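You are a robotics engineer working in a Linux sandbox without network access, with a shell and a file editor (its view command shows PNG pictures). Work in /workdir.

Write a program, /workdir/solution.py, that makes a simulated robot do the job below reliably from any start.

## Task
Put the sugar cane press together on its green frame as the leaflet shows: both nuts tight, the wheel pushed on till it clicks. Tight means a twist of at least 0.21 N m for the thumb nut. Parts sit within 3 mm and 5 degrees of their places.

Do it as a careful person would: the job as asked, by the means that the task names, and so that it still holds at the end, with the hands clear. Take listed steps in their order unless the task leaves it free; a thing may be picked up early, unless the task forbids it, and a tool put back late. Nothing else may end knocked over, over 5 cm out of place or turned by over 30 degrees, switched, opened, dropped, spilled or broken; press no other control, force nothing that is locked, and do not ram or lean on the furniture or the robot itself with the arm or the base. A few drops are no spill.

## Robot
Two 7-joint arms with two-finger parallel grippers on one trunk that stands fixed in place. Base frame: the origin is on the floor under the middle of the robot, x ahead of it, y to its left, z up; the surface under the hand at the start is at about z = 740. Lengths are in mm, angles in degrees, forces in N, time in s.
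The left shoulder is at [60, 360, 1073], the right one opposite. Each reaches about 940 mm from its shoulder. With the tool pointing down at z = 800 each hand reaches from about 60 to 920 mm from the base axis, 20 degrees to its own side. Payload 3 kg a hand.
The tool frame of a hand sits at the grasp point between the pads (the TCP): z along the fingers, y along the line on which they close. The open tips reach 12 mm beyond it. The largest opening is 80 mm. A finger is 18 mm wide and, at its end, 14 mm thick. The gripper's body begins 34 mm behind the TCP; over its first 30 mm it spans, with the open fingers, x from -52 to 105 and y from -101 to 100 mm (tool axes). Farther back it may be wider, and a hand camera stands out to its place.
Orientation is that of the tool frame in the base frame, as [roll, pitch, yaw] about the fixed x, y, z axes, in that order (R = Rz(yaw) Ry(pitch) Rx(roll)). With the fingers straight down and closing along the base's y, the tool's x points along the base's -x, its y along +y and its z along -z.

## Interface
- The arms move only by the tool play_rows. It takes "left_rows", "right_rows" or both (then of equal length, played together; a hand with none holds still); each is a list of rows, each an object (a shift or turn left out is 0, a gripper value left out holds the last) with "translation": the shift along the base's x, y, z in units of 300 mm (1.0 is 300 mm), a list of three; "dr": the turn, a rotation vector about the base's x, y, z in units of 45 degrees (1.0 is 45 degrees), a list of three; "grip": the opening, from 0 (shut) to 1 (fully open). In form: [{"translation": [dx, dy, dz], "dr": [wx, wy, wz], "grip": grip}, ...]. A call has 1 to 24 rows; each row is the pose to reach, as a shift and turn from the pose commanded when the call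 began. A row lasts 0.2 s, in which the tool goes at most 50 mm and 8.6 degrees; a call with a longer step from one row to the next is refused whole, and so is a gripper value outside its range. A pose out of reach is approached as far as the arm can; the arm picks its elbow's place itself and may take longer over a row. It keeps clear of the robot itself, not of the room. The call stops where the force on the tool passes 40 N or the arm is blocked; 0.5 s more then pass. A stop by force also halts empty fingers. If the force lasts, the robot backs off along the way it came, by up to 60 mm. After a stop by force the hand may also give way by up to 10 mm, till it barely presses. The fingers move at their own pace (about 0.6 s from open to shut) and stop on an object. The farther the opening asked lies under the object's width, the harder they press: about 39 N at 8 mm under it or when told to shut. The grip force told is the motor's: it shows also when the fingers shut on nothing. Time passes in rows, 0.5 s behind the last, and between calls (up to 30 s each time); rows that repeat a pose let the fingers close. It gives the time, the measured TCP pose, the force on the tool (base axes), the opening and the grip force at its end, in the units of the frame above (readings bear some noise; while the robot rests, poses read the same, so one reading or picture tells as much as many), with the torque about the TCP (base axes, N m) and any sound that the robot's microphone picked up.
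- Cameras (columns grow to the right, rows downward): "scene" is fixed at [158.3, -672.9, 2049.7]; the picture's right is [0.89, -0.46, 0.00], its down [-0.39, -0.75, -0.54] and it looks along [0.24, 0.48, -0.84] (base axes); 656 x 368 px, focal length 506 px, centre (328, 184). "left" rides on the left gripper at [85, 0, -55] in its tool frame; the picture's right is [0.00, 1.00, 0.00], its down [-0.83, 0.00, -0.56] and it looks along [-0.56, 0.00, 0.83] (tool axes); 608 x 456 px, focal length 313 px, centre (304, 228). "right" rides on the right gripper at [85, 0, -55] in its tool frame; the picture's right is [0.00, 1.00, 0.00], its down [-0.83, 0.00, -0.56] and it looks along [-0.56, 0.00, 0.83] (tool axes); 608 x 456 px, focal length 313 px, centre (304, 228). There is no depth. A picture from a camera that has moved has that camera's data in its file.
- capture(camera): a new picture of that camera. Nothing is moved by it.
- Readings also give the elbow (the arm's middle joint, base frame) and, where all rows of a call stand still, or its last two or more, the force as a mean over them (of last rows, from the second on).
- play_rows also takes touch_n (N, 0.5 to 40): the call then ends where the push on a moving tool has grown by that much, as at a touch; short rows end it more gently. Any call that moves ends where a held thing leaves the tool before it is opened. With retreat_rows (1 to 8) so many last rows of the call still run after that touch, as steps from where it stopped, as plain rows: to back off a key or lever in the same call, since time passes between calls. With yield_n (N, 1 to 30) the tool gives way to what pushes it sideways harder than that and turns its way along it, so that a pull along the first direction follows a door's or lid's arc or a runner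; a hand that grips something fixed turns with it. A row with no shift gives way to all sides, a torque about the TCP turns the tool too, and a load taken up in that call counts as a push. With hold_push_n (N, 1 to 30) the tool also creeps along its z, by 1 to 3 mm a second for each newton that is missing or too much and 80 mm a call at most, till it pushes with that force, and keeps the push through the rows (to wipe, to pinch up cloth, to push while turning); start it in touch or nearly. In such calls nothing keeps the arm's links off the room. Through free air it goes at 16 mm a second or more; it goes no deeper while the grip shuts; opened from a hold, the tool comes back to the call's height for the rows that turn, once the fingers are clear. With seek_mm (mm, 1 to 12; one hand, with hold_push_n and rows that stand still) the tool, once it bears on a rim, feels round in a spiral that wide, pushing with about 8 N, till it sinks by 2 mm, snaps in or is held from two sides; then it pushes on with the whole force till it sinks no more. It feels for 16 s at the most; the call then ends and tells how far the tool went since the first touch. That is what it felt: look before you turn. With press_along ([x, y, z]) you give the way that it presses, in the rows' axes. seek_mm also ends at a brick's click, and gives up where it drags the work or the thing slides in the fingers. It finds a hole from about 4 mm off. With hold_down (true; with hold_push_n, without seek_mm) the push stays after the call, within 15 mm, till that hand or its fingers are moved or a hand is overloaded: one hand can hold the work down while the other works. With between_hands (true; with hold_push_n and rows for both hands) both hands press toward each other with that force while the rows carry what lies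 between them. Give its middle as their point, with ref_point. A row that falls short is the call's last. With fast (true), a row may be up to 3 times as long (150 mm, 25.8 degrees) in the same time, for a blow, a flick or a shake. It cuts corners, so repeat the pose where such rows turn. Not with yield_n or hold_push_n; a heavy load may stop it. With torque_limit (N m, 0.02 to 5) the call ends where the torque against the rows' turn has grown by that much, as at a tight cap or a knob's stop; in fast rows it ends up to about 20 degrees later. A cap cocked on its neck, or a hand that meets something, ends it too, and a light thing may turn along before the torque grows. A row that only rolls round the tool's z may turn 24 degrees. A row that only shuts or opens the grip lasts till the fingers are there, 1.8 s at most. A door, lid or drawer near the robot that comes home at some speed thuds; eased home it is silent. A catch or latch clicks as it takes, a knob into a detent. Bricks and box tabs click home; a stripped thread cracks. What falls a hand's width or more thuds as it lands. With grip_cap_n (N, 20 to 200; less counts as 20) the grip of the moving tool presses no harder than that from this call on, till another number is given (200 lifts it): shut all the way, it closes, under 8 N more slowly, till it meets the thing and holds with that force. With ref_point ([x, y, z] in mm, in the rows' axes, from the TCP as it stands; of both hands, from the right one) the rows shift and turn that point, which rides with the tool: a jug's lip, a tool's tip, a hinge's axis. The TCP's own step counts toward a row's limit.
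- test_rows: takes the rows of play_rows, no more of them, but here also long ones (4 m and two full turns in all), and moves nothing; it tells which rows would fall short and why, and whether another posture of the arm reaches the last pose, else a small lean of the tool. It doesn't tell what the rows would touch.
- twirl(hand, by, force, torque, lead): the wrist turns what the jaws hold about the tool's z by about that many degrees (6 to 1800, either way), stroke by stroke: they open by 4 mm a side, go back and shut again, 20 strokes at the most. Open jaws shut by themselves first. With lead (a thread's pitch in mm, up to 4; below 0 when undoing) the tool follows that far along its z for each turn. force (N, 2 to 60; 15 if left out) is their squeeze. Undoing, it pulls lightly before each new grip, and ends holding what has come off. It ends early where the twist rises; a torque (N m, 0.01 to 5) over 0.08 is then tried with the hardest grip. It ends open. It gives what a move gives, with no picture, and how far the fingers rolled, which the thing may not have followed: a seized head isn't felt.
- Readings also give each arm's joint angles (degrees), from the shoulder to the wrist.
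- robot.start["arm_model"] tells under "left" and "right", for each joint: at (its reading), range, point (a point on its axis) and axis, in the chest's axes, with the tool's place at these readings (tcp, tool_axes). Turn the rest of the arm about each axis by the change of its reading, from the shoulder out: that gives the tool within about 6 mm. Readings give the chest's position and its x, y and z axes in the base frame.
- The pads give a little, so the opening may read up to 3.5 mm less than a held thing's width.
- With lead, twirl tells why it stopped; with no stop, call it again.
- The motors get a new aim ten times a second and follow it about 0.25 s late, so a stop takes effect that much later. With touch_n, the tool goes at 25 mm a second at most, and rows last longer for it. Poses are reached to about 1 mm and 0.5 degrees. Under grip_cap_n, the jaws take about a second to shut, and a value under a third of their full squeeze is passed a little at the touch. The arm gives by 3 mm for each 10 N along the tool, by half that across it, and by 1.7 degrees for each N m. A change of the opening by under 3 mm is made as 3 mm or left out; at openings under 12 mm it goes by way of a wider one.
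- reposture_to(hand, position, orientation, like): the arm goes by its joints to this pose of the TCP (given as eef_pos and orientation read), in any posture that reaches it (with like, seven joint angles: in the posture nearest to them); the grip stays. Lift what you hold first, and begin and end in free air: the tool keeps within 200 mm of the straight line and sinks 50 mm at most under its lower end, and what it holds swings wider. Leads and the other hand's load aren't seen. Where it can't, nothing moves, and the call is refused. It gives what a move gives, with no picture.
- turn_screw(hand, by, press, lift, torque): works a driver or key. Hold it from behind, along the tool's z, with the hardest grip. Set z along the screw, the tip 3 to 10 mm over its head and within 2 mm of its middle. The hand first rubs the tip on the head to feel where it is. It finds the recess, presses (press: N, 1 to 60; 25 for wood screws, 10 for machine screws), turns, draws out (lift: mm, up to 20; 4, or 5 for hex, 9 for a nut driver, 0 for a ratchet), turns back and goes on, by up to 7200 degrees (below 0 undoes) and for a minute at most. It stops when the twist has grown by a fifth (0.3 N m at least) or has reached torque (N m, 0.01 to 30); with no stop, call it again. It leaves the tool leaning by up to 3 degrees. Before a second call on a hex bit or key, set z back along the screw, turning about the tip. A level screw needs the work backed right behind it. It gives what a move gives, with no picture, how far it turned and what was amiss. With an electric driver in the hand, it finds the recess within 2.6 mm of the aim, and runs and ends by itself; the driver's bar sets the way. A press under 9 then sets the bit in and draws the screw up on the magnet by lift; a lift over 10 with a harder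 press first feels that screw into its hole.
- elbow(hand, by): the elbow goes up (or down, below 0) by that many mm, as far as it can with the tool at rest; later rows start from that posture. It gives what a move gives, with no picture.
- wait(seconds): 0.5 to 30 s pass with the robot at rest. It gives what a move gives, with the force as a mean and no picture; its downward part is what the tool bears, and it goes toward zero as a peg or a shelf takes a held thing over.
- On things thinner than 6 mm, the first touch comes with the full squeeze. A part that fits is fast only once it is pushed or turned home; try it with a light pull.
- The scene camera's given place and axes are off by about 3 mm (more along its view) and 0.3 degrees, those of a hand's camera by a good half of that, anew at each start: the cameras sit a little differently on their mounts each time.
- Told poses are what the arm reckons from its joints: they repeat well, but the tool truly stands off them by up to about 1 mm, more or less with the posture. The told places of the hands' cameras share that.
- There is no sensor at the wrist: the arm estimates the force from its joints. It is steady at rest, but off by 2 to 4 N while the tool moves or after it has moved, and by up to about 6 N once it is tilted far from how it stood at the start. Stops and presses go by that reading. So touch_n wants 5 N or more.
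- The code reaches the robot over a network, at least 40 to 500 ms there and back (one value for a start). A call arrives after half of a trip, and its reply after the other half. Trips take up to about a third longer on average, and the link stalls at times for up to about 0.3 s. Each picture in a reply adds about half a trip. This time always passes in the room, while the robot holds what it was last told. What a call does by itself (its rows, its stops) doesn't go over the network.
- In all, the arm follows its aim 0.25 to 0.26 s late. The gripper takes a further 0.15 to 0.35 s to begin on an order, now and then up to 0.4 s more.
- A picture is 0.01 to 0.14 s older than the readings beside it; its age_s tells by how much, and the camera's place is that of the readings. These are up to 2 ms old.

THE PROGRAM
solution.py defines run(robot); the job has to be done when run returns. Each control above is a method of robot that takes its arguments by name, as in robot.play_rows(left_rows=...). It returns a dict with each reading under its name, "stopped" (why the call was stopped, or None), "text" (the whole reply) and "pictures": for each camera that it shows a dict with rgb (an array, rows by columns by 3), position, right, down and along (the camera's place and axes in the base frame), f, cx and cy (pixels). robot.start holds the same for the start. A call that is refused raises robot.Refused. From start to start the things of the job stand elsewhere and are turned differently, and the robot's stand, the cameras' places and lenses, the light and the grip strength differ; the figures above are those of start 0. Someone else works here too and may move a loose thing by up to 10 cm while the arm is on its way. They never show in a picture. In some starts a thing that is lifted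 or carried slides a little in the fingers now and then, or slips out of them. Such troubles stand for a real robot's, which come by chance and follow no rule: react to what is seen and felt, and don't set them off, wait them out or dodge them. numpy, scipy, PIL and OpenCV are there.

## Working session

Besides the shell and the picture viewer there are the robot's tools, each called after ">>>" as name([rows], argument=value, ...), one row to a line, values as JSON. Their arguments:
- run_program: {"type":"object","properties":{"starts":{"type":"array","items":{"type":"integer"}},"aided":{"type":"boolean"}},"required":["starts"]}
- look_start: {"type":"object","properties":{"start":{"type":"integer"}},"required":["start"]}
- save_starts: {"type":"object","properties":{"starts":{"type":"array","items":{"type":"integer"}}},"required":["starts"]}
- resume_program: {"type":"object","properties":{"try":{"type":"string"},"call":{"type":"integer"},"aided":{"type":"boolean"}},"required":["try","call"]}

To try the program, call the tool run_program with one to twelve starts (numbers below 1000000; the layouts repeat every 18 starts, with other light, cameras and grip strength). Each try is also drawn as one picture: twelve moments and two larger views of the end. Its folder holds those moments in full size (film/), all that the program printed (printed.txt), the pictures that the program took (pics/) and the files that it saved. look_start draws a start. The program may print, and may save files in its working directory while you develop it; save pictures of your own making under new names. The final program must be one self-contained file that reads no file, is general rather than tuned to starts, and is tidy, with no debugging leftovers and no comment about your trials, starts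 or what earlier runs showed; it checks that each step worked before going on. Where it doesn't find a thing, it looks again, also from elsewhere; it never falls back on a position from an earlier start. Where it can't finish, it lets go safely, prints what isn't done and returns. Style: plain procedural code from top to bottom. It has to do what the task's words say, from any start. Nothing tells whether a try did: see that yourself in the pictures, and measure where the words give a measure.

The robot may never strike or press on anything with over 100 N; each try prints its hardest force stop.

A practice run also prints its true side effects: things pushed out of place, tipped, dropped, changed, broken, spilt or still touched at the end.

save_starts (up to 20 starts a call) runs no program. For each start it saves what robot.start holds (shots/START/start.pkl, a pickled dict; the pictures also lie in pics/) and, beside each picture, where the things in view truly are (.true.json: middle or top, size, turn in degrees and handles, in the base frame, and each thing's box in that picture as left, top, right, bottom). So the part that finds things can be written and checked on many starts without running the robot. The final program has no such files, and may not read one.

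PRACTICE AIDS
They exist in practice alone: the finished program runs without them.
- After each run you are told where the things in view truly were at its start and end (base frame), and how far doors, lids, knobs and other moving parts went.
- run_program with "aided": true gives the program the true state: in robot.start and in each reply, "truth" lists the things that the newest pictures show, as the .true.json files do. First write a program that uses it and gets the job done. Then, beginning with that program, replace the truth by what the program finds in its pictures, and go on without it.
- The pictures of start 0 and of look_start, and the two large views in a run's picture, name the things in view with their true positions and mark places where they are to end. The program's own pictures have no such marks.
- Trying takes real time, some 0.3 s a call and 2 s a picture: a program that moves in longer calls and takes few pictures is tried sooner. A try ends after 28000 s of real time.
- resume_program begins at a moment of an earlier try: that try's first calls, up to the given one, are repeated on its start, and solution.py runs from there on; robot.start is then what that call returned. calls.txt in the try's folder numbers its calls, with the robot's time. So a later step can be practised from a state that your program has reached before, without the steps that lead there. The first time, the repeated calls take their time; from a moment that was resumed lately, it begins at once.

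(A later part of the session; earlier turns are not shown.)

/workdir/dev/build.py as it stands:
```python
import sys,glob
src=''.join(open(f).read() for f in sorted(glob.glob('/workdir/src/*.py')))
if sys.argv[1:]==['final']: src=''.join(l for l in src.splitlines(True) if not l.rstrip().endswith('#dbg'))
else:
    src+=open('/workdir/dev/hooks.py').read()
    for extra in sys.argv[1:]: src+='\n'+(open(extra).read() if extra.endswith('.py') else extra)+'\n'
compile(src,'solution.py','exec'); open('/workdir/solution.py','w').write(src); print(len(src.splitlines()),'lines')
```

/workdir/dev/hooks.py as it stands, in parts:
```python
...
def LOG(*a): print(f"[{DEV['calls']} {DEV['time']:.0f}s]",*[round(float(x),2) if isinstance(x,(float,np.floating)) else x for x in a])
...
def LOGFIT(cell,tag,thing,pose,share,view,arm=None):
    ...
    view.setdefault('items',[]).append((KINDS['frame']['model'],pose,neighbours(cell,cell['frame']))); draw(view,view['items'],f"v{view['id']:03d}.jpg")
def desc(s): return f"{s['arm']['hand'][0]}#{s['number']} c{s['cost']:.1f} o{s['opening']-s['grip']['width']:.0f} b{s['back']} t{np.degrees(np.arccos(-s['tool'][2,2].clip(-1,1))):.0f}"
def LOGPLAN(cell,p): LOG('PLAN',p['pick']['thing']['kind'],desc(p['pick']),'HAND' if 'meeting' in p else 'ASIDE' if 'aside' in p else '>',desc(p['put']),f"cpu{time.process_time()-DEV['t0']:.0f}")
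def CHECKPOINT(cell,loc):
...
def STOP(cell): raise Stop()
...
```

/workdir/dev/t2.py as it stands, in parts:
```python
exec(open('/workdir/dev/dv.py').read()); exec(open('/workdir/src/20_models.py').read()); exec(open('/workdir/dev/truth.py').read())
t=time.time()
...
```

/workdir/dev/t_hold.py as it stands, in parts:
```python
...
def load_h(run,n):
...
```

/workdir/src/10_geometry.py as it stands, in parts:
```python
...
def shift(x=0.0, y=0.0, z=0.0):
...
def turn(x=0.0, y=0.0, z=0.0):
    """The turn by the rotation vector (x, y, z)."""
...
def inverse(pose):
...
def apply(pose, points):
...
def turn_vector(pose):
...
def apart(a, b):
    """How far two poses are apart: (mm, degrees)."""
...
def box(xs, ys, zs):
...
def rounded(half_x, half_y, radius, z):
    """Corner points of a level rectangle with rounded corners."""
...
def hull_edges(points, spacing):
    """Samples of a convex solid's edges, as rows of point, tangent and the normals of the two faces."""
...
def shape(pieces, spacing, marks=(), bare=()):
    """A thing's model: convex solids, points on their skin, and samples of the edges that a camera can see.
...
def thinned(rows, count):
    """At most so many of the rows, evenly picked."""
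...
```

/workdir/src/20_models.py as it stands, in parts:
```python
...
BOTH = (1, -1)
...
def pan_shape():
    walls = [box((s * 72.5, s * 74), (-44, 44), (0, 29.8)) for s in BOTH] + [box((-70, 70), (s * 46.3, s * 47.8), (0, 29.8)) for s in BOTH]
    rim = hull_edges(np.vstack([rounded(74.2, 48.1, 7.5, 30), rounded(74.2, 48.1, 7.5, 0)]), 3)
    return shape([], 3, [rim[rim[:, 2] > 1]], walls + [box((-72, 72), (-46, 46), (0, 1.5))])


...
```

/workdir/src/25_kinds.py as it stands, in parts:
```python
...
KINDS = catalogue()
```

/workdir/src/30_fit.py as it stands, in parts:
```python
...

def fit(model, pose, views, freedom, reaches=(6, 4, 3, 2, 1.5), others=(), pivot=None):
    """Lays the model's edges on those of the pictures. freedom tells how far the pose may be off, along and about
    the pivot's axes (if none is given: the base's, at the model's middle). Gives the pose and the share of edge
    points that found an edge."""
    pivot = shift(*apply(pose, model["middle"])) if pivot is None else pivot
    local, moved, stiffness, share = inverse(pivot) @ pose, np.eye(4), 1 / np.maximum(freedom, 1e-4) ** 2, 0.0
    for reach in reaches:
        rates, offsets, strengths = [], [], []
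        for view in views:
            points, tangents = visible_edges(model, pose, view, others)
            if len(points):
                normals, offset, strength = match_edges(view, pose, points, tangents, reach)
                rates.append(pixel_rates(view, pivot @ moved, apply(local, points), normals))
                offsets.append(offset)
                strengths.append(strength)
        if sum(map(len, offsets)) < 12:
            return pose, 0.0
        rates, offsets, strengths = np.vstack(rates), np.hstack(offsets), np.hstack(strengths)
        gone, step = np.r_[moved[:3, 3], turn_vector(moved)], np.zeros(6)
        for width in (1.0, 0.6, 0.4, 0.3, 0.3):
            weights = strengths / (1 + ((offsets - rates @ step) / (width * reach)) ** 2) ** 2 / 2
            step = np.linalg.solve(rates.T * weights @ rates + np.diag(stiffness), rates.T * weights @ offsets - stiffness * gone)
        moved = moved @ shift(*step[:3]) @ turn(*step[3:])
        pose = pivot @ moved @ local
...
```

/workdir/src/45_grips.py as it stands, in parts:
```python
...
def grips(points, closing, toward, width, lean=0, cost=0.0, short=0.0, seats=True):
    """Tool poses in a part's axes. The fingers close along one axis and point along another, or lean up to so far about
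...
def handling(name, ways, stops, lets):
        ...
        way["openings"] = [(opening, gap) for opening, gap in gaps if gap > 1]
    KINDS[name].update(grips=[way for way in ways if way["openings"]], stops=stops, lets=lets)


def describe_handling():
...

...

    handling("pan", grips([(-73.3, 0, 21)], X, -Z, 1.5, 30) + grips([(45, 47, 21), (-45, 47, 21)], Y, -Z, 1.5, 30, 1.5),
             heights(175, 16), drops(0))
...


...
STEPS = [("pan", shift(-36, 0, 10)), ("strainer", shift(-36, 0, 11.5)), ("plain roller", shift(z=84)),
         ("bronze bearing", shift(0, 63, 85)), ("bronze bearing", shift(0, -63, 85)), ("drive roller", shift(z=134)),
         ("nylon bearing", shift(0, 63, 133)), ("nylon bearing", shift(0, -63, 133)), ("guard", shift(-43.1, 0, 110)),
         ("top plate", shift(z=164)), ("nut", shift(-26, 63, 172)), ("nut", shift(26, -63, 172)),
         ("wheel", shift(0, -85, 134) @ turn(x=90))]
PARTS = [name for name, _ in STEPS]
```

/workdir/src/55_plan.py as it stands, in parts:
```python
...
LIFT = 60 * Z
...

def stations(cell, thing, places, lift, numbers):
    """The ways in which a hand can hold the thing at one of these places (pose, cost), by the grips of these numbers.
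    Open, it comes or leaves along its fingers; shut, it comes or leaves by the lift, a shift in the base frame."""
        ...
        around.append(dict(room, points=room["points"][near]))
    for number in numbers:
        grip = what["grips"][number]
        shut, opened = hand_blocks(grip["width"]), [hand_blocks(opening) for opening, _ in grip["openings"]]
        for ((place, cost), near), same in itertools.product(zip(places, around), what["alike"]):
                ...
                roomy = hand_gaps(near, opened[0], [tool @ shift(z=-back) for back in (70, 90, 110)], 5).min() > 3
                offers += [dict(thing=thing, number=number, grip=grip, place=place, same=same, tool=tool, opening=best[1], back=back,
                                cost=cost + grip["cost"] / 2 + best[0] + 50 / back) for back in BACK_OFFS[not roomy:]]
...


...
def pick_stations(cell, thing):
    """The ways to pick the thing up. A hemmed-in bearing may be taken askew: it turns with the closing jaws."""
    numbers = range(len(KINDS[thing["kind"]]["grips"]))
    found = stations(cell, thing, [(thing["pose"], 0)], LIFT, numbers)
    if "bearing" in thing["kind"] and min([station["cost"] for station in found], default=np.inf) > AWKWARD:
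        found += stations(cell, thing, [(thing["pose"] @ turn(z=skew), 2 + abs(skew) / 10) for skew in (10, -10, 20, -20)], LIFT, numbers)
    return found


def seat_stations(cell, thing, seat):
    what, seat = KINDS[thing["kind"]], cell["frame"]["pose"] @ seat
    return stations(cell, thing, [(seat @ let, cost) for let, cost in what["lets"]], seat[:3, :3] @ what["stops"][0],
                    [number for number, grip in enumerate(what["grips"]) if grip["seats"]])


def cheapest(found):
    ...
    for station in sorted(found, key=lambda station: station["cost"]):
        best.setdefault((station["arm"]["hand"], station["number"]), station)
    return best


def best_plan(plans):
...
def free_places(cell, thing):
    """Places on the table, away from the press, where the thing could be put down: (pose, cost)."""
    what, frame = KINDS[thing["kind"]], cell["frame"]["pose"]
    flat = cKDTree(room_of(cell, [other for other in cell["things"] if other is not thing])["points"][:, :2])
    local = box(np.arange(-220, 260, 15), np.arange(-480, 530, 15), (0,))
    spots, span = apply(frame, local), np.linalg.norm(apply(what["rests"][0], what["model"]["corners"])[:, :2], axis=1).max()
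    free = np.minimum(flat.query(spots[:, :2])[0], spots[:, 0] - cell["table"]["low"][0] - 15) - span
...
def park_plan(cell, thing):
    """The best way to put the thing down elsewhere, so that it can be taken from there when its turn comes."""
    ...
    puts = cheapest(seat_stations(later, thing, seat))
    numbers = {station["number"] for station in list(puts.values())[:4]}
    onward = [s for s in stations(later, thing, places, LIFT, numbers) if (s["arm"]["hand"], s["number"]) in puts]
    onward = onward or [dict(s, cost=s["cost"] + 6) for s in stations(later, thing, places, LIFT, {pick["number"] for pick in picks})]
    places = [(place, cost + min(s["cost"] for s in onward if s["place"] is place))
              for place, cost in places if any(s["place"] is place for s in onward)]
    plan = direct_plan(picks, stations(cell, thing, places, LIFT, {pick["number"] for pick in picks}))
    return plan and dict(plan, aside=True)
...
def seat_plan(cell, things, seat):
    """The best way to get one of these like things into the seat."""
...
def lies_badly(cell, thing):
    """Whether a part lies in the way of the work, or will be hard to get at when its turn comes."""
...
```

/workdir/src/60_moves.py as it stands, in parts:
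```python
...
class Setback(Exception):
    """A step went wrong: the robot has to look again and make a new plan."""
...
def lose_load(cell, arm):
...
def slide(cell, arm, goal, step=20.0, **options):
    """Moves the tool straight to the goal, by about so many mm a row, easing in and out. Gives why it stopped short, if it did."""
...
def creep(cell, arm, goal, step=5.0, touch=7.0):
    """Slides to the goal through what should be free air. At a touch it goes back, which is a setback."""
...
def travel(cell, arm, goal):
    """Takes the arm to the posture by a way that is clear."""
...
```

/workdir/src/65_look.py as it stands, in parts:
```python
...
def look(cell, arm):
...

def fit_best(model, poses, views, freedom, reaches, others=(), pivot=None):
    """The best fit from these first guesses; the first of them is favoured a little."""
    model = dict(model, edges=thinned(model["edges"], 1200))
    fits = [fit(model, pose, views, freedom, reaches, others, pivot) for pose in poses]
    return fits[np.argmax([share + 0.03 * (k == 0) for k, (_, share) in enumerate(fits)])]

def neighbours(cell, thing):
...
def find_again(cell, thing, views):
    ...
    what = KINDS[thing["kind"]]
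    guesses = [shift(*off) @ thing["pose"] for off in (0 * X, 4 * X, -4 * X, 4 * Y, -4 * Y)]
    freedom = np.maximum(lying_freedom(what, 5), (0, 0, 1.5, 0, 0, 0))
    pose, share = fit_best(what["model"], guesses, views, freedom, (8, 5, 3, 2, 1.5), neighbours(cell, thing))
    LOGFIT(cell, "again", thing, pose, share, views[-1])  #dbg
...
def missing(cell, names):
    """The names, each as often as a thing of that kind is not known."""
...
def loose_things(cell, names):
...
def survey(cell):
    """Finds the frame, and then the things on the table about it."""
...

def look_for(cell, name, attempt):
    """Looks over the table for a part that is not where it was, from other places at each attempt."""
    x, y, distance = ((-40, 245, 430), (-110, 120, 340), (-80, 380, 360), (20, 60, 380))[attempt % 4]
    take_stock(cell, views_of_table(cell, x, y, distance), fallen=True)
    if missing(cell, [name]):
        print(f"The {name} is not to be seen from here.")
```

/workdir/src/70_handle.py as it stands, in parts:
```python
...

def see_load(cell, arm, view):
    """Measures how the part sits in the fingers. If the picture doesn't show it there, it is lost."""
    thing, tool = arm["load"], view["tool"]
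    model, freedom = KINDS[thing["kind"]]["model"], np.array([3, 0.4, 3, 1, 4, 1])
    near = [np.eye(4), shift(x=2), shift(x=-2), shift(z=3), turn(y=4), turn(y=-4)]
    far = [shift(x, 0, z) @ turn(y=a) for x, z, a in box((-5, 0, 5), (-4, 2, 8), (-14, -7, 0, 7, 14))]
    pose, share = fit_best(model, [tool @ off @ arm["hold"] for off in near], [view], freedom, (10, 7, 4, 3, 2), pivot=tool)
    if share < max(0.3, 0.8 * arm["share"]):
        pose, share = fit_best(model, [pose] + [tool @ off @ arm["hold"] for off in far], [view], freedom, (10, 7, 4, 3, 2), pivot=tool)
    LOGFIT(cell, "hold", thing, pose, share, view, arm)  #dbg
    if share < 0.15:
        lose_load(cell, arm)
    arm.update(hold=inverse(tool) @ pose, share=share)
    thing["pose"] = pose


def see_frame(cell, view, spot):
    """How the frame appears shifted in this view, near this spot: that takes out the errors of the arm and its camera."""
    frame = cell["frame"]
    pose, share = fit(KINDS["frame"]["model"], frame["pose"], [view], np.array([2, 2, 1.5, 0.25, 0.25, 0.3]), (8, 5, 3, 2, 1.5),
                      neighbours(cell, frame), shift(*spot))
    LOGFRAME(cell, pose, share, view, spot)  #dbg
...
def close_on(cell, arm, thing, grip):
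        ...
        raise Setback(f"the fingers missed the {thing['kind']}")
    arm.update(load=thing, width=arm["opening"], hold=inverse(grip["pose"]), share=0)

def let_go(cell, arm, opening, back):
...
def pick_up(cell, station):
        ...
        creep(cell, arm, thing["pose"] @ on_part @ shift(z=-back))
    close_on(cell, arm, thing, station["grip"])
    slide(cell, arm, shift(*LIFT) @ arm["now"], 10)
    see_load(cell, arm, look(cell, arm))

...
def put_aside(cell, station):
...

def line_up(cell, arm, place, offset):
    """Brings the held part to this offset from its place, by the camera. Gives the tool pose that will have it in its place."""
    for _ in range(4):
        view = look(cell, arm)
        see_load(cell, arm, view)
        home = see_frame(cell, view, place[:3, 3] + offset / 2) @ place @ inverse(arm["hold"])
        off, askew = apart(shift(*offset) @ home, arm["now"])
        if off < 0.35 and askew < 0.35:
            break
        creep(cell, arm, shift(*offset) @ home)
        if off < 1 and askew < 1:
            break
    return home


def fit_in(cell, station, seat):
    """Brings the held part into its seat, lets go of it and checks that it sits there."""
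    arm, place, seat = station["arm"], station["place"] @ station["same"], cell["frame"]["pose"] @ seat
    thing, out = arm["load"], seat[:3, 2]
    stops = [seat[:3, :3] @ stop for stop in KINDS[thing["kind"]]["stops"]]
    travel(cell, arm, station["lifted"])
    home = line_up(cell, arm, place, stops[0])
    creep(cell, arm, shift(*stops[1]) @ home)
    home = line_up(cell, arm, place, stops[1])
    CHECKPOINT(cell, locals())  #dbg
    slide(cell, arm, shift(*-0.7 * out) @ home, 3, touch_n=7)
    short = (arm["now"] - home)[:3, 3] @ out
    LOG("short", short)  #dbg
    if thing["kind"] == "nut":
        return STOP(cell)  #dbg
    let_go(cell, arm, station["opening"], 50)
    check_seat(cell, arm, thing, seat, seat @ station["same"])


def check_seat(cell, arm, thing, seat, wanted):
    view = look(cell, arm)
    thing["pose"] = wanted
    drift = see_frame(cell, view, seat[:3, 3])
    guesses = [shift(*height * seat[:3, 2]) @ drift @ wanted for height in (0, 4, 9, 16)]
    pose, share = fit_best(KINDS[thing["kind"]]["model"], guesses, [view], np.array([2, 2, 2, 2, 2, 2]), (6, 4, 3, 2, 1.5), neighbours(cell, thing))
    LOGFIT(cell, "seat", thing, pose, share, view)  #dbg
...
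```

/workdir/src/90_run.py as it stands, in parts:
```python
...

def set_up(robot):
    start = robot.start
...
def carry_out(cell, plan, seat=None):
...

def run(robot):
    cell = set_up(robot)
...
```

View /tmp/a.png

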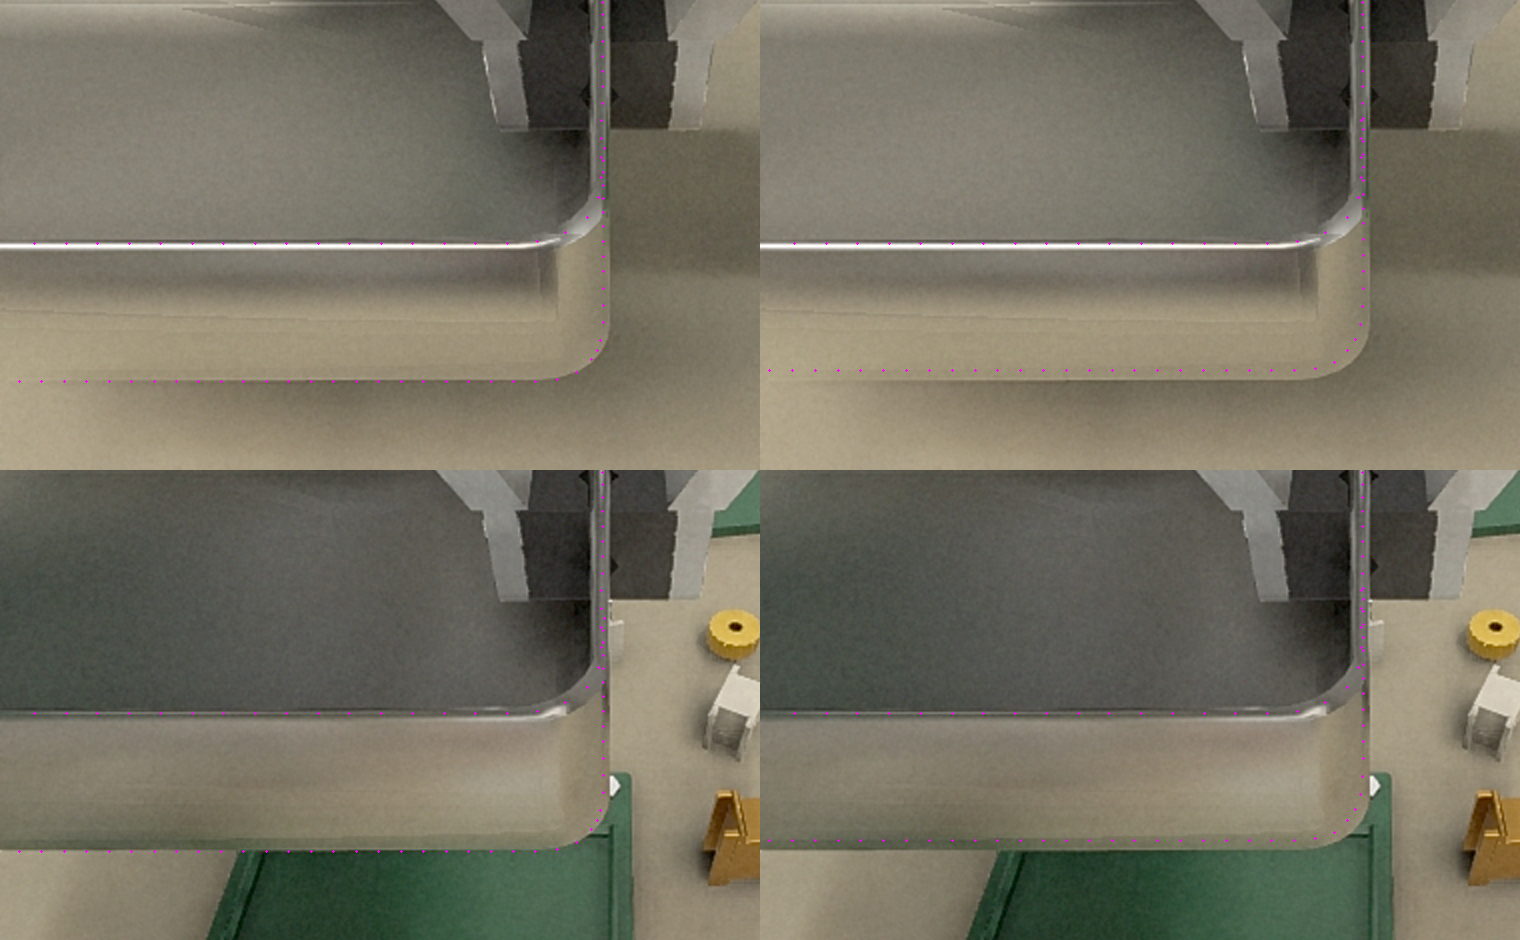

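```bash
cd /workdir && python - <<'EOF'
import re
def sub(f,a,b,n=1):
    s=open(f).read(); assert s.count(a)>=1,(f,a); open(f,'w').write(s.replace(a,b) if n==0 else s.replace(a,b,n))
sub('src/20_models.py','''    walls = [box((s * 72.5, s * 74), (-44, 44), (0, 29.8)) for s in BOTH] + [box((-70, 70), (s * 46.3, s * 47.8), (0, 29.8)) for s in BOTH]
    rim = hull_edges(np.vstack([rounded(74.2, 48.1, 7.5, 30), rounded(74.2, 48.1, 7.5, 0)]), 3)
    return shape([], 3, [rim[rim[:, 2] > 1]], walls + [box((-72, 72), (-46, 46), (0, 1.5))])
''','''    walls = [box((s * 72, s * 74), (-44, 44), (1, 29.8)) for s in BOTH] + [box((-70, 70), (s * 46, s * 47.8), (1, 29.8)) for s in BOTH]
    rim = hull_edges(np.vstack([rounded(74.2, 48.1, 7.5, 30), rounded(74.2, 48.1, 7.5, 0)]), 3)
    foot = hull_edges(np.vstack([rounded(74.9 - d, 48.8 - d, 8 - d, z) for d, z in ((4, 0), (2, 0.5), (0.5, 2), (0, 4), (0, 30))]), 3)
    return shape([], 3, [rim[rim[:, 2] > 29], foot[foot[:, 2] < 5]], walls + [box((-71, 71), (-45, 45), (0, 2))])
''')
sub('src/30_fit.py','''def fit(model, pose, views, freedom, reaches=(6, 4, 3, 2, 1.5), others=(), pivot=None):
    """Lays the model's edges on those of the pictures. freedom tells how far the pose may be off, along and about
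    the pivot's axes (if none is given: the base's, at the model's middle). Gives the pose and the share of edge
    points that found an edge."""
    pivot = shift(*apply(pose, model["middle"])) if pivot is None else pivot
    local, moved, stiffness, share = inverse(pivot) @ pose, np.eye(4), 1 / np.maximum(freedom, 1e-4) ** 2, 0.0
''','''def fit(model, pose, views, freedom, reaches=(6, 4, 3, 2, 1.5), others=(), pivot=None, moved=np.eye(4)):
    """Lays the model's edges on those of the pictures. freedom tells how far the pose may be off, along and about
    the pivot's axes (if none is given: the base's, at the model's middle); moved is a first guess of that.
    Gives the pose and the share of edge points that found an edge."""
    pivot = shift(*apply(pose, model["middle"])) if pivot is None else pivot
    local, stiffness, share = inverse(pivot) @ pose, 1 / np.maximum(freedom, 1e-4) ** 2, 0.0
    pose = pivot @ moved @ local
''')
sub('src/65_look.py','''def fit_best(model, poses, views, freedom, reaches, others=(), pivot=None):
    """The best fit from these first guesses; the first of them is favoured a little."""
    model = dict(model, edges=thinned(model["edges"], 1200))
    fits = [fit(model, pose, views, freedom, reaches, others, pivot) for pose in poses]
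''','''def fit_best(model, pose, guesses, views, freedom, reaches, others=(), pivot=None):
    """The best fit from these guesses of how far the pose is off; the first of them is favoured a little."""
    fits = [fit(model, pose, views, freedom, reaches, others, pivot, guess) for guess in guesses]
''')
sub('src/65_look.py','''    guesses = [shift(*off) @ thing["pose"] for off in (0 * X, 4 * X, -4 * X, 4 * Y, -4 * Y)]''','''    guesses = [shift(*off) for off in (0 * X, 4 * X, -4 * X, 4 * Y, -4 * Y)]''')
sub('src/65_look.py','''fit_best(what["model"], guesses, views''','''fit_best(what["model"], thing["pose"], guesses, views''')
sub('src/45_grips.py','''X, -Z, 1.5, 30) + grips([(45, 47, 21), (-45, 47, 21)], Y, -Z, 1.5, 30, 1.5)''','''X, -Z, 3, 30) + grips([(45, 47.3, 21), (-45, 47.3, 21)], Y, -Z, 3, 30, 1.5)''')
sub('src/45_grips.py','''    KINDS[name].update(grips=[way for way in ways if way["openings"]], stops=stops, lets=lets)''','''    KINDS[name].update(grips=[dict(way, number=k) for k, way in enumerate(ways) if way["openings"]], stops=stops, lets=lets)''')
f='src/55_plan.py'
sub(f,'''def stations(cell, thing, places, lift, numbers):
    """The ways in which a hand can hold the thing at one of these places (pose, cost), by the grips of these numbers.''','''def stations(cell, thing, places, lift, ways):
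    """The ways in which a hand can hold the thing at one of these places (pose, cost), by one of these grips.''')
sub(f,'''    for number in numbers:
        grip = what["grips"][number]
''','''    for grip in {grip["number"]: grip for grip in ways}.values():
''')
sub(f,'''dict(thing=thing, number=number, grip=grip,''','''dict(thing=thing, grip=grip,''')
sub(f,'''    numbers = range(len(KINDS[thing["kind"]]["grips"]))
    found = stations(cell, thing, [(thing["pose"], 0)], LIFT, numbers)''','''    ways = KINDS[thing["kind"]]["grips"]
    found = stations(cell, thing, [(thing["pose"], 0)], LIFT, ways)''')
sub(f,'''for skew in (10, -10, 20, -20)], LIFT, numbers)''','''for skew in (10, -10, 20, -20)], LIFT, ways)''')
sub(f,'''[number for number, grip in enumerate(what["grips"]) if grip["seats"]])''','''[grip for grip in what["grips"] if grip["seats"]])''')
sub(f,'''(station["arm"]["hand"], station["number"])''','''(station["arm"]["hand"], station["grip"]["number"])''')
sub(f,'''    numbers = {station["number"] for station in list(puts.values())[:4]}
    onward = [s for s in stations(later, thing, places, LIFT, numbers) if (s["arm"]["hand"], s["number"]) in puts]
    onward = onward or [dict(s, cost=s["cost"] + 6) for s in stations(later, thing, places, LIFT, {pick["number"] for pick in picks})]''','''    ways, later_ways = [pick["grip"] for pick in picks], [put["grip"] for put in list(puts.values())[:4]]
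    onward = [s for s in stations(later, thing, places, LIFT, later_ways) if (s["arm"]["hand"], s["grip"]["number"]) in puts]
    onward = onward or [dict(s, cost=s["cost"] + 6) for s in stations(later, thing, places, LIFT, ways)]''')
sub(f,'''stations(cell, thing, places, LIFT, {pick["number"] for pick in picks}))''','''stations(cell, thing, places, LIFT, ways))''')
sub('dev/hooks.py',"#{s['number']}","#{s['grip']['number']}")
f='src/70_handle.py'
s=open(f).read()
a=s.index('def see_load'); b=s.index('def see_frame')
s=s[:a]+'''def see_load(cell, arm, view):
    """Measures how the part sits in the fingers. If the picture doesn't show it there, it is lost."""
    thing, tool = arm["load"], view["tool"]
    model, freedom, pose = KINDS[thing["kind"]]["model"], np.array([0.7, 0.2, 0.7, 0.3, 1, 0.3]), tool @ arm["hold"]
    near = [np.eye(4), shift(x=2), shift(x=-2), shift(z=3), turn(y=4), turn(y=-4)]
    far = [shift(x, 0, z) @ turn(y=a) for x, z, a in box((-5, 0, 5), (-4, 2, 8), (-21, -14, -7, 0, 7, 14, 21))]
    share = fit(model, pose, [view], np.zeros(6), (2,))[1]
    for guesses, gain in ((near, 0.08), (far, 0.12)):
        other, other_share = fit_best(model, tool @ arm["hold"], guesses, [view], freedom, (10, 7, 4, 3, 2), pivot=tool)
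        if other_share > share + gain:
            pose, share = other, other_share
        if share > max(0.4, 0.8 * arm["share"]):
            break
    LOGFIT(cell, "hold", thing, pose, share, view, arm)  #dbg
    if share < 0.15:
        lose_load(cell, arm)
    arm.update(hold=inverse(tool) @ pose, share=share)
    thing["pose"] = pose


'''+s[b:]
s=s.replace('''    arm.update(load=thing, width=arm["opening"], hold=inverse(grip["pose"]), share=0)''','''    arm.update(load=thing, grip=grip, width=arm["opening"], hold=inverse(grip["pose"]), share=0)''')
s=s.replace('''    guesses = [shift(*height * seat[:3, 2]) @ drift @ wanted for height in (0, 4, 9, 16)]
    pose, share = fit_best(KINDS[thing["kind"]]["model"], guesses, [view]''','''    guesses = [shift(*height * seat[:3, 2]) for height in (0, 4, 9, 16)]
    pose, share = fit_best(KINDS[thing["kind"]]["model"], drift @ wanted, guesses, [view]''')
open(f,'w').write(s)
EOF
python dev/build.py && cat > /tmp/t.py <<'EOF'
import sys; sys.path.insert(0,'/workdir/dev')
from t_hold import *
h0=load_h('010',21)['hold']
for n in (21,25,27,29,31):
    d=load_h('010',n); v=d['view']; m=KINDS['pan']['model']; t=time.time()
    kept=fit(m,v['tool']@h0,[v],np.zeros(6),(2,))[1]
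    p,s=fit_best(m,v['tool']@h0,[np.eye(4), shift(x=2), shift(x=-2), shift(z=3), turn(y=4), turn(y=-4)],[v],np.array([0.7, 0.2, 0.7, 0.3, 1, 0.3]),(10,7,4,3,2),pivot=v['tool'])
    e=inverse(v['tool'])@p@inverse(h0); print(n,round(kept,2),round(s,2),e[:3,3],turn_vector(e),time.time()-t)
EOF
python /tmp/t.py
```

```text
1452 lines
21 0.36 0.78 [-0.3  0.  -0.1] [-0.  -0.1 -0.1] 0.036629676818847656
25 0.45 0.77 [-0.4  0.  -0. ] [ 0.1 -0.9 -0. ] 0.030081748962402344
27 0.51 0.72 [-0.2  0.1  0. ] [ 0.1 -0.7  0. ] 0.0312192440032959
29 0.41 0.76 [-0.4  0.1 -0. ] [ 0.1 -0.9 -0. ] 0.029463768005371094
31 0.53 0.75 [-0.4  0.  -0. ] [ 0.1 -0.9 -0.1] 0.028194189071655273
```

```bash
cd /workdir && python - <<'EOF'
f='src/70_handle.py'
s=open(f).read()
a=s.index('def line_up')
s=s[:a]+'''def line_up(cell, arm, place, offset):
    """Brings the held part to this offset from its place, by the camera. Gives the tool pose that will have it in its place."""
    for _ in range(4):
        view = look(cell, arm)
        see_load(cell, arm, view)
        home = see_frame(cell, view, place[:3, 3] + offset / 2) @ place @ inverse(arm["hold"])
        off, askew = apart(shift(*offset) @ home, arm["now"])
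        if off < 0.35 and askew < 0.6:
            break
        creep(cell, arm, shift(*offset) @ home)
        if off < 1 and askew < 1.2:
            break
    return home


def fit_in(cell, station, seat):
    """Brings the held part into its seat, lets go of it and checks that it sits there."""
    arm, place, seat = station["arm"], station["place"] @ station["same"], cell["frame"]["pose"] @ seat
    thing, out = arm["load"], seat[:3, 2]
    stops = [seat[:3, :3] @ stop for stop in KINDS[thing["kind"]]["stops"]]
    travel(cell, arm, station["lifted"])
    home = line_up(cell, arm, place, stops[0])
    creep(cell, arm, shift(*stops[1]) @ home)
    home = line_up(cell, arm, place, stops[1])
    CHECKPOINT(cell, locals())  #dbg
    slide(cell, arm, shift(*-0.7 * out) @ home, 3, touch_n=7)
    short = (arm["now"] - home)[:3, 3] @ out
    LOG("short", short)  #dbg
    if thing["kind"] == "nut":
        return STOP(cell)  #dbg
    if short > 3:
        look(cell, arm)  #dbg
        for stop in stops[::-1]:
            slide(cell, arm, shift(*stop) @ home, 8)
        raise Setback(f"the {thing['kind']} did not go in")
    let_go(cell, arm, station["opening"], 50)
    check_seat(cell, arm, thing, seat, seat @ station["same"])


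def check_seat(cell, arm, thing, seat, wanted):
    view = look(cell, arm)
    thing["pose"] = wanted
    drift = see_frame(cell, view, seat[:3, 3])
    guesses = [shift(*height * seat[:3, 2]) for height in (0, 4, 9, 16)]
    pose, share = fit_best(KINDS[thing["kind"]]["model"], drift @ wanted, guesses, [view], np.array([1, 1, 1, 1, 1, 1]), (6, 4, 3, 2, 1.5), neighbours(cell, thing))
    LOGFIT(cell, "seat", thing, pose, share, view)  #dbg
    off, askew = apart(drift @ wanted, pose)
    LOG("seat off", off, askew, (inverse(drift @ wanted) @ pose)[:3, 3])  #dbg
    thing["seated"] = True
'''
s=s.replace('''    close_on(cell, arm, thing, station["grip"])
    slide(''','''    close_on(cell, arm, thing, station["grip"])
    thing["came_from"] = thing["pose"]
    slide(''')
open(f,'w').write(s)
f='src/55_plan.py'
s=open(f).read()
s=s.replace('''def seat_stations(cell, thing, seat):
    what, seat''','''def seat_stations(cell, thing, seat, ways=None):
    what, seat''').replace('''[grip for grip in what["grips"] if grip["seats"]])''','''[grip for grip in ways or what["grips"] if grip["seats"]])''')
s+='''

def held_plan(cell, arm, seat=None):
    """The best way to seat the part as the hand now holds it or, without a seat, to put it down."""
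    thing, ways = arm["load"], [dict(arm["grip"], pose=inverse(arm["hold"]))]
    if seat is None:
        puts = stations(cell, thing, [(thing["came_from"], 0)] + free_places(cell, thing), LIFT, ways)
    else:
        puts = seat_stations(cell, thing, seat, ways)
    return best_plan(put for put in puts if put["arm"] is arm)
'''
s=s.replace('''    what, frame = KINDS[thing["kind"]], cell["frame"]["pose"]
    flat =''','''    what, frame = KINDS[thing["kind"]], cell["frame"]["pose"]
    if "roller" in thing["kind"]:
        return []
    flat =''')
open(f,'w').write(s)
f='src/90_run.py'
s=open(f).read()
a=s.index('def run(robot)')
s=s[:a]+'''def clear_the_way(cell, name):
    """Moves parts of later steps that lie badly to a free place, while they can be got at."""
    for thing in loose_things(cell, set(PARTS) - {name}):
        if "lies_badly" not in thing:
            thing["lies_badly"] = lies_badly(cell, thing)
        plan = thing["lies_badly"] and park_plan(cell, thing)
        if plan:
            carry_out(cell, plan)
            thing["lies_badly"] = False


def try_step(cell, name, seat, attempt):
    """One try at getting a part into its seat, from whatever state the last try has left."""
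    for arm in cell["arms"].values():
        if arm["load"]:
            put = arm["load"]["kind"] == name and attempt % 3 and held_plan(cell, arm, seat)
            if put:
                return fit_in(cell, put, seat)
            put = held_plan(cell, arm)
            if not put:
                raise Setback(f"there is no place to put the {arm['load']['kind']} down")
            put_aside(cell, put)
    if not loose_things(cell, [name]):
        look_for(cell, name, attempt)
    clear_the_way(cell, name)
    things = loose_things(cell, [name])
    if not things:
        raise Setback(f"the {name} is not to be seen")
    plan = seat_plan(cell, things, seat)
    if plan:
        return carry_out(cell, plan, seat)
    for thing in sorted(loose_things(cell, PARTS), key=lambda thing: apart(thing["pose"], things[0]["pose"])[0])[:3]:
        plan = park_plan(cell, thing)
        if plan:
            carry_out(cell, plan)
            break
    raise Setback(f"the {name} could not be taken where it lay")


def run(robot):
    cell = set_up(robot)
    survey(cell)
    for name, seat in STEPS:
        for attempt in range(ATTEMPTS):
            try:
                try_step(cell, name, seat, attempt)
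                break
            except Setback as setback:
                print(f"Setback: {setback}.")
        else:
            return
'''
s=s.replace('''def set_up(robot)''','''ATTEMPTS = 4


def set_up(robot)''')
open(f,'w').write(s)
f='src/65_look.py'
s=open(f).read()
s=s.replace('''    if missing(cell, [name]):
        print(f"The {name} is not to be seen from here.")
''','').replace('def look_for(cell, name, attempt):','def look_for(cell, attempt):').replace("for a part that is not where it was,","for parts that are not where they were,")
open(f,'w').write(s)
f='src/90_run.py'
s=open(f).read().replace('look_for(cell, name, attempt)','look_for(cell, attempt)')
open(f,'w').write(s)
EOF
python dev/build.py
```

```text
1511 lines
```

>>> run_program(starts=[8], aided=true)

```text
start 8: the program ran to its end; ended at 645 s after 320 calls; force stops 0; side effects: cp nut0 is still touched; picture: runs/011_start8/film.png
truly, at the start (base frame, mm): juice pan middle [498.0, 270.0, 755.0], turned 1.0 degrees; strainer middle [562.0, 455.0, 758.0], turned -96.0 degrees; plain roller middle [635.0, 292.0, 776.0], turned -87.0 degrees; drive roller middle [714.0, 283.0, 776.0], turned -87.0 degrees; bronze bearing middle [441.0, -54.0, 764.0], turned -86.0 degrees; nylon bearing middle [517.0, -186.0, 755.0], turned 111.0 degrees; bronze bearing middle [667.0, -151.0, 764.0], turned -160.0 degrees; nylon bearing middle [438.0, -132.0, 755.0], turned -25.0 degrees; finger guard middle [792.0, -261.0, 796.0], turned -173.0 degrees; top plate middle [432.0, -378.0, 754.0], turned -81.0 degrees; thumb nut middle [435.0, 72.0, 748.0], turned -60.0 degrees; thumb nut middle [433.0, -194.0, 748.0], turned -18.0 degrees; hand wheel middle [581.0, -384.0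, 772.0], turned 89.0 degrees; roller rest middle [675.0, 278.0, 759.0], turned -87.0 degrees; guard stand middle [713.0, -316.0, 754.0], turned -84.0 degrees; leaflet middle [927.0, 35.0, 873.0], turned -91.0 degrees
truly, at the end (base frame, mm): juice pan middle [579.0, -10.0, 767.0], turned -90.0 degrees; strainer middle [576.0, -10.0, 774.0], turned -90.0 degrees; plain roller middle [615.0, 6.0, 825.0], turned -180.0 degrees; drive roller middle [615.0, -6.0, 877.0], turned -180.0 degrees; bronze bearing middle [615.0, 54.0, 851.0], turned 90.0 degrees; nylon bearing middle [615.0, 53.0, 890.0], turned 90.0 degrees; bronze bearing middle [615.0, -73.0, 851.0], turned 90.0 degrees; nylon bearing middle [615.0, -73.0, 890.0], turned -90.0 degrees; finger guard middle [561.0, -10.0, 852.0], turned -90.0 degrees; top plate middle [614.0, -9.0, 919.0], turned -90.0 degrees; thumb nut middle [589.0, 53.0, 928.0], turned 7.0 degrees; thumb nut middle [433.0, -194.0, 748.0], turned -18.0 degrees; hand wheel middle [581.0, -384.0, 772.0], turned 89.0 degrees; roller rest middle [675.0, 278.0, 759.0], turned -87.0 degrees; leaflet middle [927.0, 35.0, 873.0], turned -91.0 degrees; guard stand middle [713.0, -316.0, 754.0], turned -84.0 degrees
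frame [ 1.   0.5 -0.8] [ 0.  -0.1 -0.5] 0.75
[273 560s]   hold guard [-0. -0.  0. -0. -0. -0.] 0.75 true[-0.4 -0.   1.3] tilt1
[273 560s]    frame [ 0.9  0.5 -0.7] [ 0.1 -0.1 -0.5] 0.65
[273 560s] checkpoint
[274 566s] short -0.7
[277 569s]    frame [ 0.9  0.8 -0.7] [ 0.1 -0.1 -0.4] 0.67
[277 569s]   seat guard [ 1.4  0.8 -0.8  0.3 -0.5 -0.7] 0.82 true[-0.9 -0.2  1.5] tilt0
[277 569s] seat off 0.48 0.49 [ 0.5  0.  -0.1]
[277 569s] PLAN top plate r#7 c2.8 o14 b110 t0 > r#7 c2.1 o14 b110 t0 cpu100
[281 576s]   again top plate [ 1.1 -0.3 -0.1  0.1  0.4 -0.1] 0.74 true[-0.7  0.4  0. ] tilt0
[283 581s]   again top plate [-0.1  0.  -0.3  0.   0.4 -0. ] 0.69 true[-0.7  0.4  0.3] tilt0
[287 588s]   hold top plate [-0.4 -0.1  0.5  0.1  0.4  0.1] 0.76 true[-1.   0.3  0.2] tilt0
[290 594s]   hold top plate [-0.  0.  0.  0.  0. -0.] 0.72 true[-0.6 -0.5  0.5] tilt1
[290 594s]    frame [ 0.5  0.5 -0.7] [ 0.1 -0.1 -0.2] 0.83
[293 598s]   hold top plate [-0. -0.  0. -0.  0.  0.] 0.72 true[-0.3 -0.6  0. ] tilt0
[293 598s]    frame [ 0.7  0.6 -0.8] [ 0.1 -0.1 -0.3] 0.76
[295 600s]   hold top plate [-0. -0.  0.  0. -0. -0.] 0.73 true[-1.3  0.2 -0.1] tilt0
[295 600s]    frame [ 0.7  0.5 -0.9] [ 0.1 -0.1 -0.3] 0.72
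[296 602s] checkpoint
[297 605s] short -0.7
[300 607s]    frame [ 0.8  0.4 -0.9] [ 0.1 -0.1 -0.4] 0.73
[300 607s]   seat top plate [ 0.5  1.  -0.8  0.1  0.6 -0.2] 0.67 true[-1.3  0.3  0.5] tilt0
[300 607s] seat off 0.74 0.73 [-0.3  0.7  0.1]
[300 607s] PLAN nut l#0 c2.5 o14 b110 t0 > l#0 c2.5 o14 b110 t0 cpu104
[304 618s]   again nut [-1.3  1.1 -0.2  0.   0.  -0.1] 0.79 true[ 1.3 -1.4 -1.4] tilt0
[306 623s]   again nut [ 0.1 -0.4 -1.3 -0.   0.   0.1] 0.71 true[ 1.2 -1.  -0.1] tilt0
[310 631s]   hold nut [-0.2 -0.  -0.3  0.   0.1  0. ] 0.65 true[ 1.5 -0.6  0. ] tilt0
[313 636s]   hold nut [0. 0. 0. 0. 0. 0.] 0.66 true[ 0.9  0.5 -0. ] tilt1
[313 636s]    frame [-0.7  0.5 -0.6] [ 0.   0.1 -0.3] 0.67
[315 638s]   hold nut [-0.  0.  0.  0. -0.  0.] 0.65 true[1.4 0.6 0.3] tilt1
[315 638s]    frame [-0.8  0.4 -0.6] [ 0.1  0.1 -0.4] 0.67
[318 641s]   hold nut [ 0. -0.  0. -0. -0.  0.] 0.64 true[ 0.7 -0.   0.1] tilt1
[318 641s]    frame [-0.7  0.5 -0.8] [ 0.  -0.  -0.4] 0.65
[319 643s] checkpoint
[320 645s]  ! play_rows left {'touch_n': 7} stopped in row 6 (left hand): the force on the tool changed by as much as was asked; the commanded pose now lies on the row's line, as far along as the tool got [] F [2.2, -0.5, 1.2] w 28.2 
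[320 645s] short 7.65
[320 645s] END cpu 105.49
```

```bash
cd /workdir && grep -E "PLAN|Setback|short|seat|!" runs/011_start8/printed.txt | cut -c1-190; tail -3 runs/011_start8/calls.txt | cut -c1-200; ls runs/011_start8/c*.pkl
```

```text
[12 21s] PLAN pan l#2 c1.8 o14 b110 t0 > l#2 c2.2 o14 b110 t0 cpu55
[36 93s] short -0.7
[39 96s]   seat pan [-0.7  0.8 -0.6 -0.6 -0.5 -0.2] 0.76 true[ 1.5 -0.2  1.3] tilt0
[39 96s] seat off 0.59 0.86 [-0.  -0.5  0.4]
[39 96s] PLAN strainer l#2 c1.7 o14 b110 t1 > l#2 c4.3 o14 b110 t15 cpu57
[58 137s] short -0.7
[61 140s]   seat strainer [-1.  -0.8  0.2 -1.1  0.9 -1.2] 0.53 true[-1.7  1.2  3. ] tilt0
[61 140s] seat off 2.24 1.64 [-0.3 -2.   1. ]
[61 140s] PLAN plain roller l#2 c2.0 o14 b110 t15 > l#2 c2.3 o14 b110 t0 cpu60
[84 183s] short -0.7
[87 186s]   seat plain roller [-0.5 -0.5 -1.6  0.3  0.  -0.2] 0.66 true[1.  1.7 1.2] tilt90
[87 186s] seat off 1.07 0.28 [ 0.3 -0.9 -0.5]
[87 186s] PLAN bronze bearing l#17 c2.0 o14 b110 t0 > l#17 c2.8 o14 b110 t0 cpu64
[106 229s] short -0.7
[109 232s]   seat bronze bearing [-0.9  0.9 -0.5  1.1  0.1 -1. ] 0.67 true[ 1.8 -0.   1.3] tilt0
[109 232s] seat off 0.91 1.19 [-0.   0.9 -0.1]
[109 232s] PLAN bronze bearing r#52 c1.8 o14 b110 t0 > r#52 c2.8 o14 b110 t0 cpu67
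[118 253s]  ! play_rows right {} stopped in row 6 (right hand): the held thing left the tool; the commanded pose is now the measured one [] F [-1.0, -2.0, -0.9] w 0.0 
Setback: the bronze bearing is out of the fingers.
[128 270s] PLAN bronze bearing r#52 c2.0 o14 b110 t0 > r#52 c2.8 o14 b110 t0 cpu71
[137 295s]  ! play_rows right {} stopped in row 6 (right hand): the held thing left the tool; the commanded pose is now the measured one [] F [-0.1, -1.4, -1.0] w 0.0 
Setback: the bronze bearing is out of the fingers.
[146 310s] PLAN bronze bearing r#17 c3.4 o14 b50 t0 > r#17 c2.8 o14 b110 t0 cpu76
[155 332s]  ! play_rows right {} stopped in row 5 (right hand): the held thing left the tool; the commanded pose is now the measured one [] F [1.6, -0.1, 0.8] w 0.0 
Setback: the bronze bearing is out of the fingers.
[165 350s] PLAN bronze bearing r#23 c1.8 o14 b110 t15 > r#23 c5.8 o14 b110 t15 cpu79
[188 397s] short -0.7
[191 400s]   seat bronze bearing [-0.2  1.  -0.3 -0.   0.3 -0.3] 0.74 true[ 0.1 -0.6  0.9] tilt0
[191 400s] seat off 0.63 0.26 [ 0.2 -0.3  0.5]
[191 400s] PLAN drive roller l#2 c1.7 o14 b110 t0 > l#2 c1.7 o14 b110 t15 cpu82
[211 437s] short -0.7
[214 441s]   seat drive roller [-0.8  0.1  0.3 -0.2  0.1  0. ] 0.56 true[1.3 1.6 1.4] tilt90
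[214 441s] seat off 0.93 0.57 [-0.1 -0.2  0.9]
[214 441s] PLAN nylon bearing r#10 c1.7 o14 b110 t0 > r#10 c5.3 o5 b110 t0 cpu89
[233 484s] short -0.7
[236 488s]   seat nylon bearing [ 0.8  1.2  0.4  0.2  0.1 -0.5] 0.81 true[-0.  -0.8  0.8] tilt0
[236 488s] seat off 1.09 0.17 [-0.6 -0.5  0.8]
[236 488s] PLAN nylon bearing r#10 c1.9 o14 b110 t0 > r#10 c5.4 o14 b110 t0 cpu95
[254 526s] short -0.7
[257 529s]   seat nylon bearing [ 0.4  0.9  0.2  0.1  0.3 -0.3] 0.82 true[-0.5 -0.5  0.9] tilt0
[257 529s] seat off 1.09 0.29 [-0.6 -0.   0.9]
[257 529s] PLAN guard r#7 c1.7 o14 b110 t6 > r#7 c3.4 o9 b110 t0 cpu99
[274 566s] short -0.7
[277 569s]   seat guard [ 1.4  0.8 -0.8  0.3 -0.5 -0.7] 0.82 true[-0.9 -0.2  1.5] tilt0
[277 569s] seat off 0.48 0.49 [ 0.5  0.  -0.1]
[277 569s] PLAN top plate r#7 c2.8 o14 b110 t0 > r#7 c2.1 o14 b110 t0 cpu100
[297 605s] short -0.7
[300 607s]   seat top plate [ 0.5  1.  -0.8  0.1  0.6 -0.2] 0.67 true[-1.3  0.3  0.5] tilt0
[300 607s] seat off 0.74 0.73 [-0.3  0.7  0.1]
[300 607s] PLAN nut l#0 c2.5 o14 b110 t0 > l#0 c2.5 o14 b110 t0 cpu104
[320 645s]  ! play_rows left {'touch_n': 7} stopped in row 6 (left hand): the force on the tool changed by as much as was asked; the commanded pose now lies on the row's line, as far along a
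[320 645s] short 7.65
318 641.8 s capture
319 643.1 s play_rows
320 645.2 s play_rows
runs/011_start8/c035.pkl
runs/011_start8/c057.pkl
runs/011_start8/c083.pkl
runs/011_start8/c105.pkl
runs/011_start8/c187.pkl
runs/011_start8/c210.pkl
runs/011_start8/c232.pkl
runs/011_start8/c253.pkl
runs/011_start8/c273.pkl
runs/011_start8/c296.pkl
runs/011_start8/c319.pkl
```

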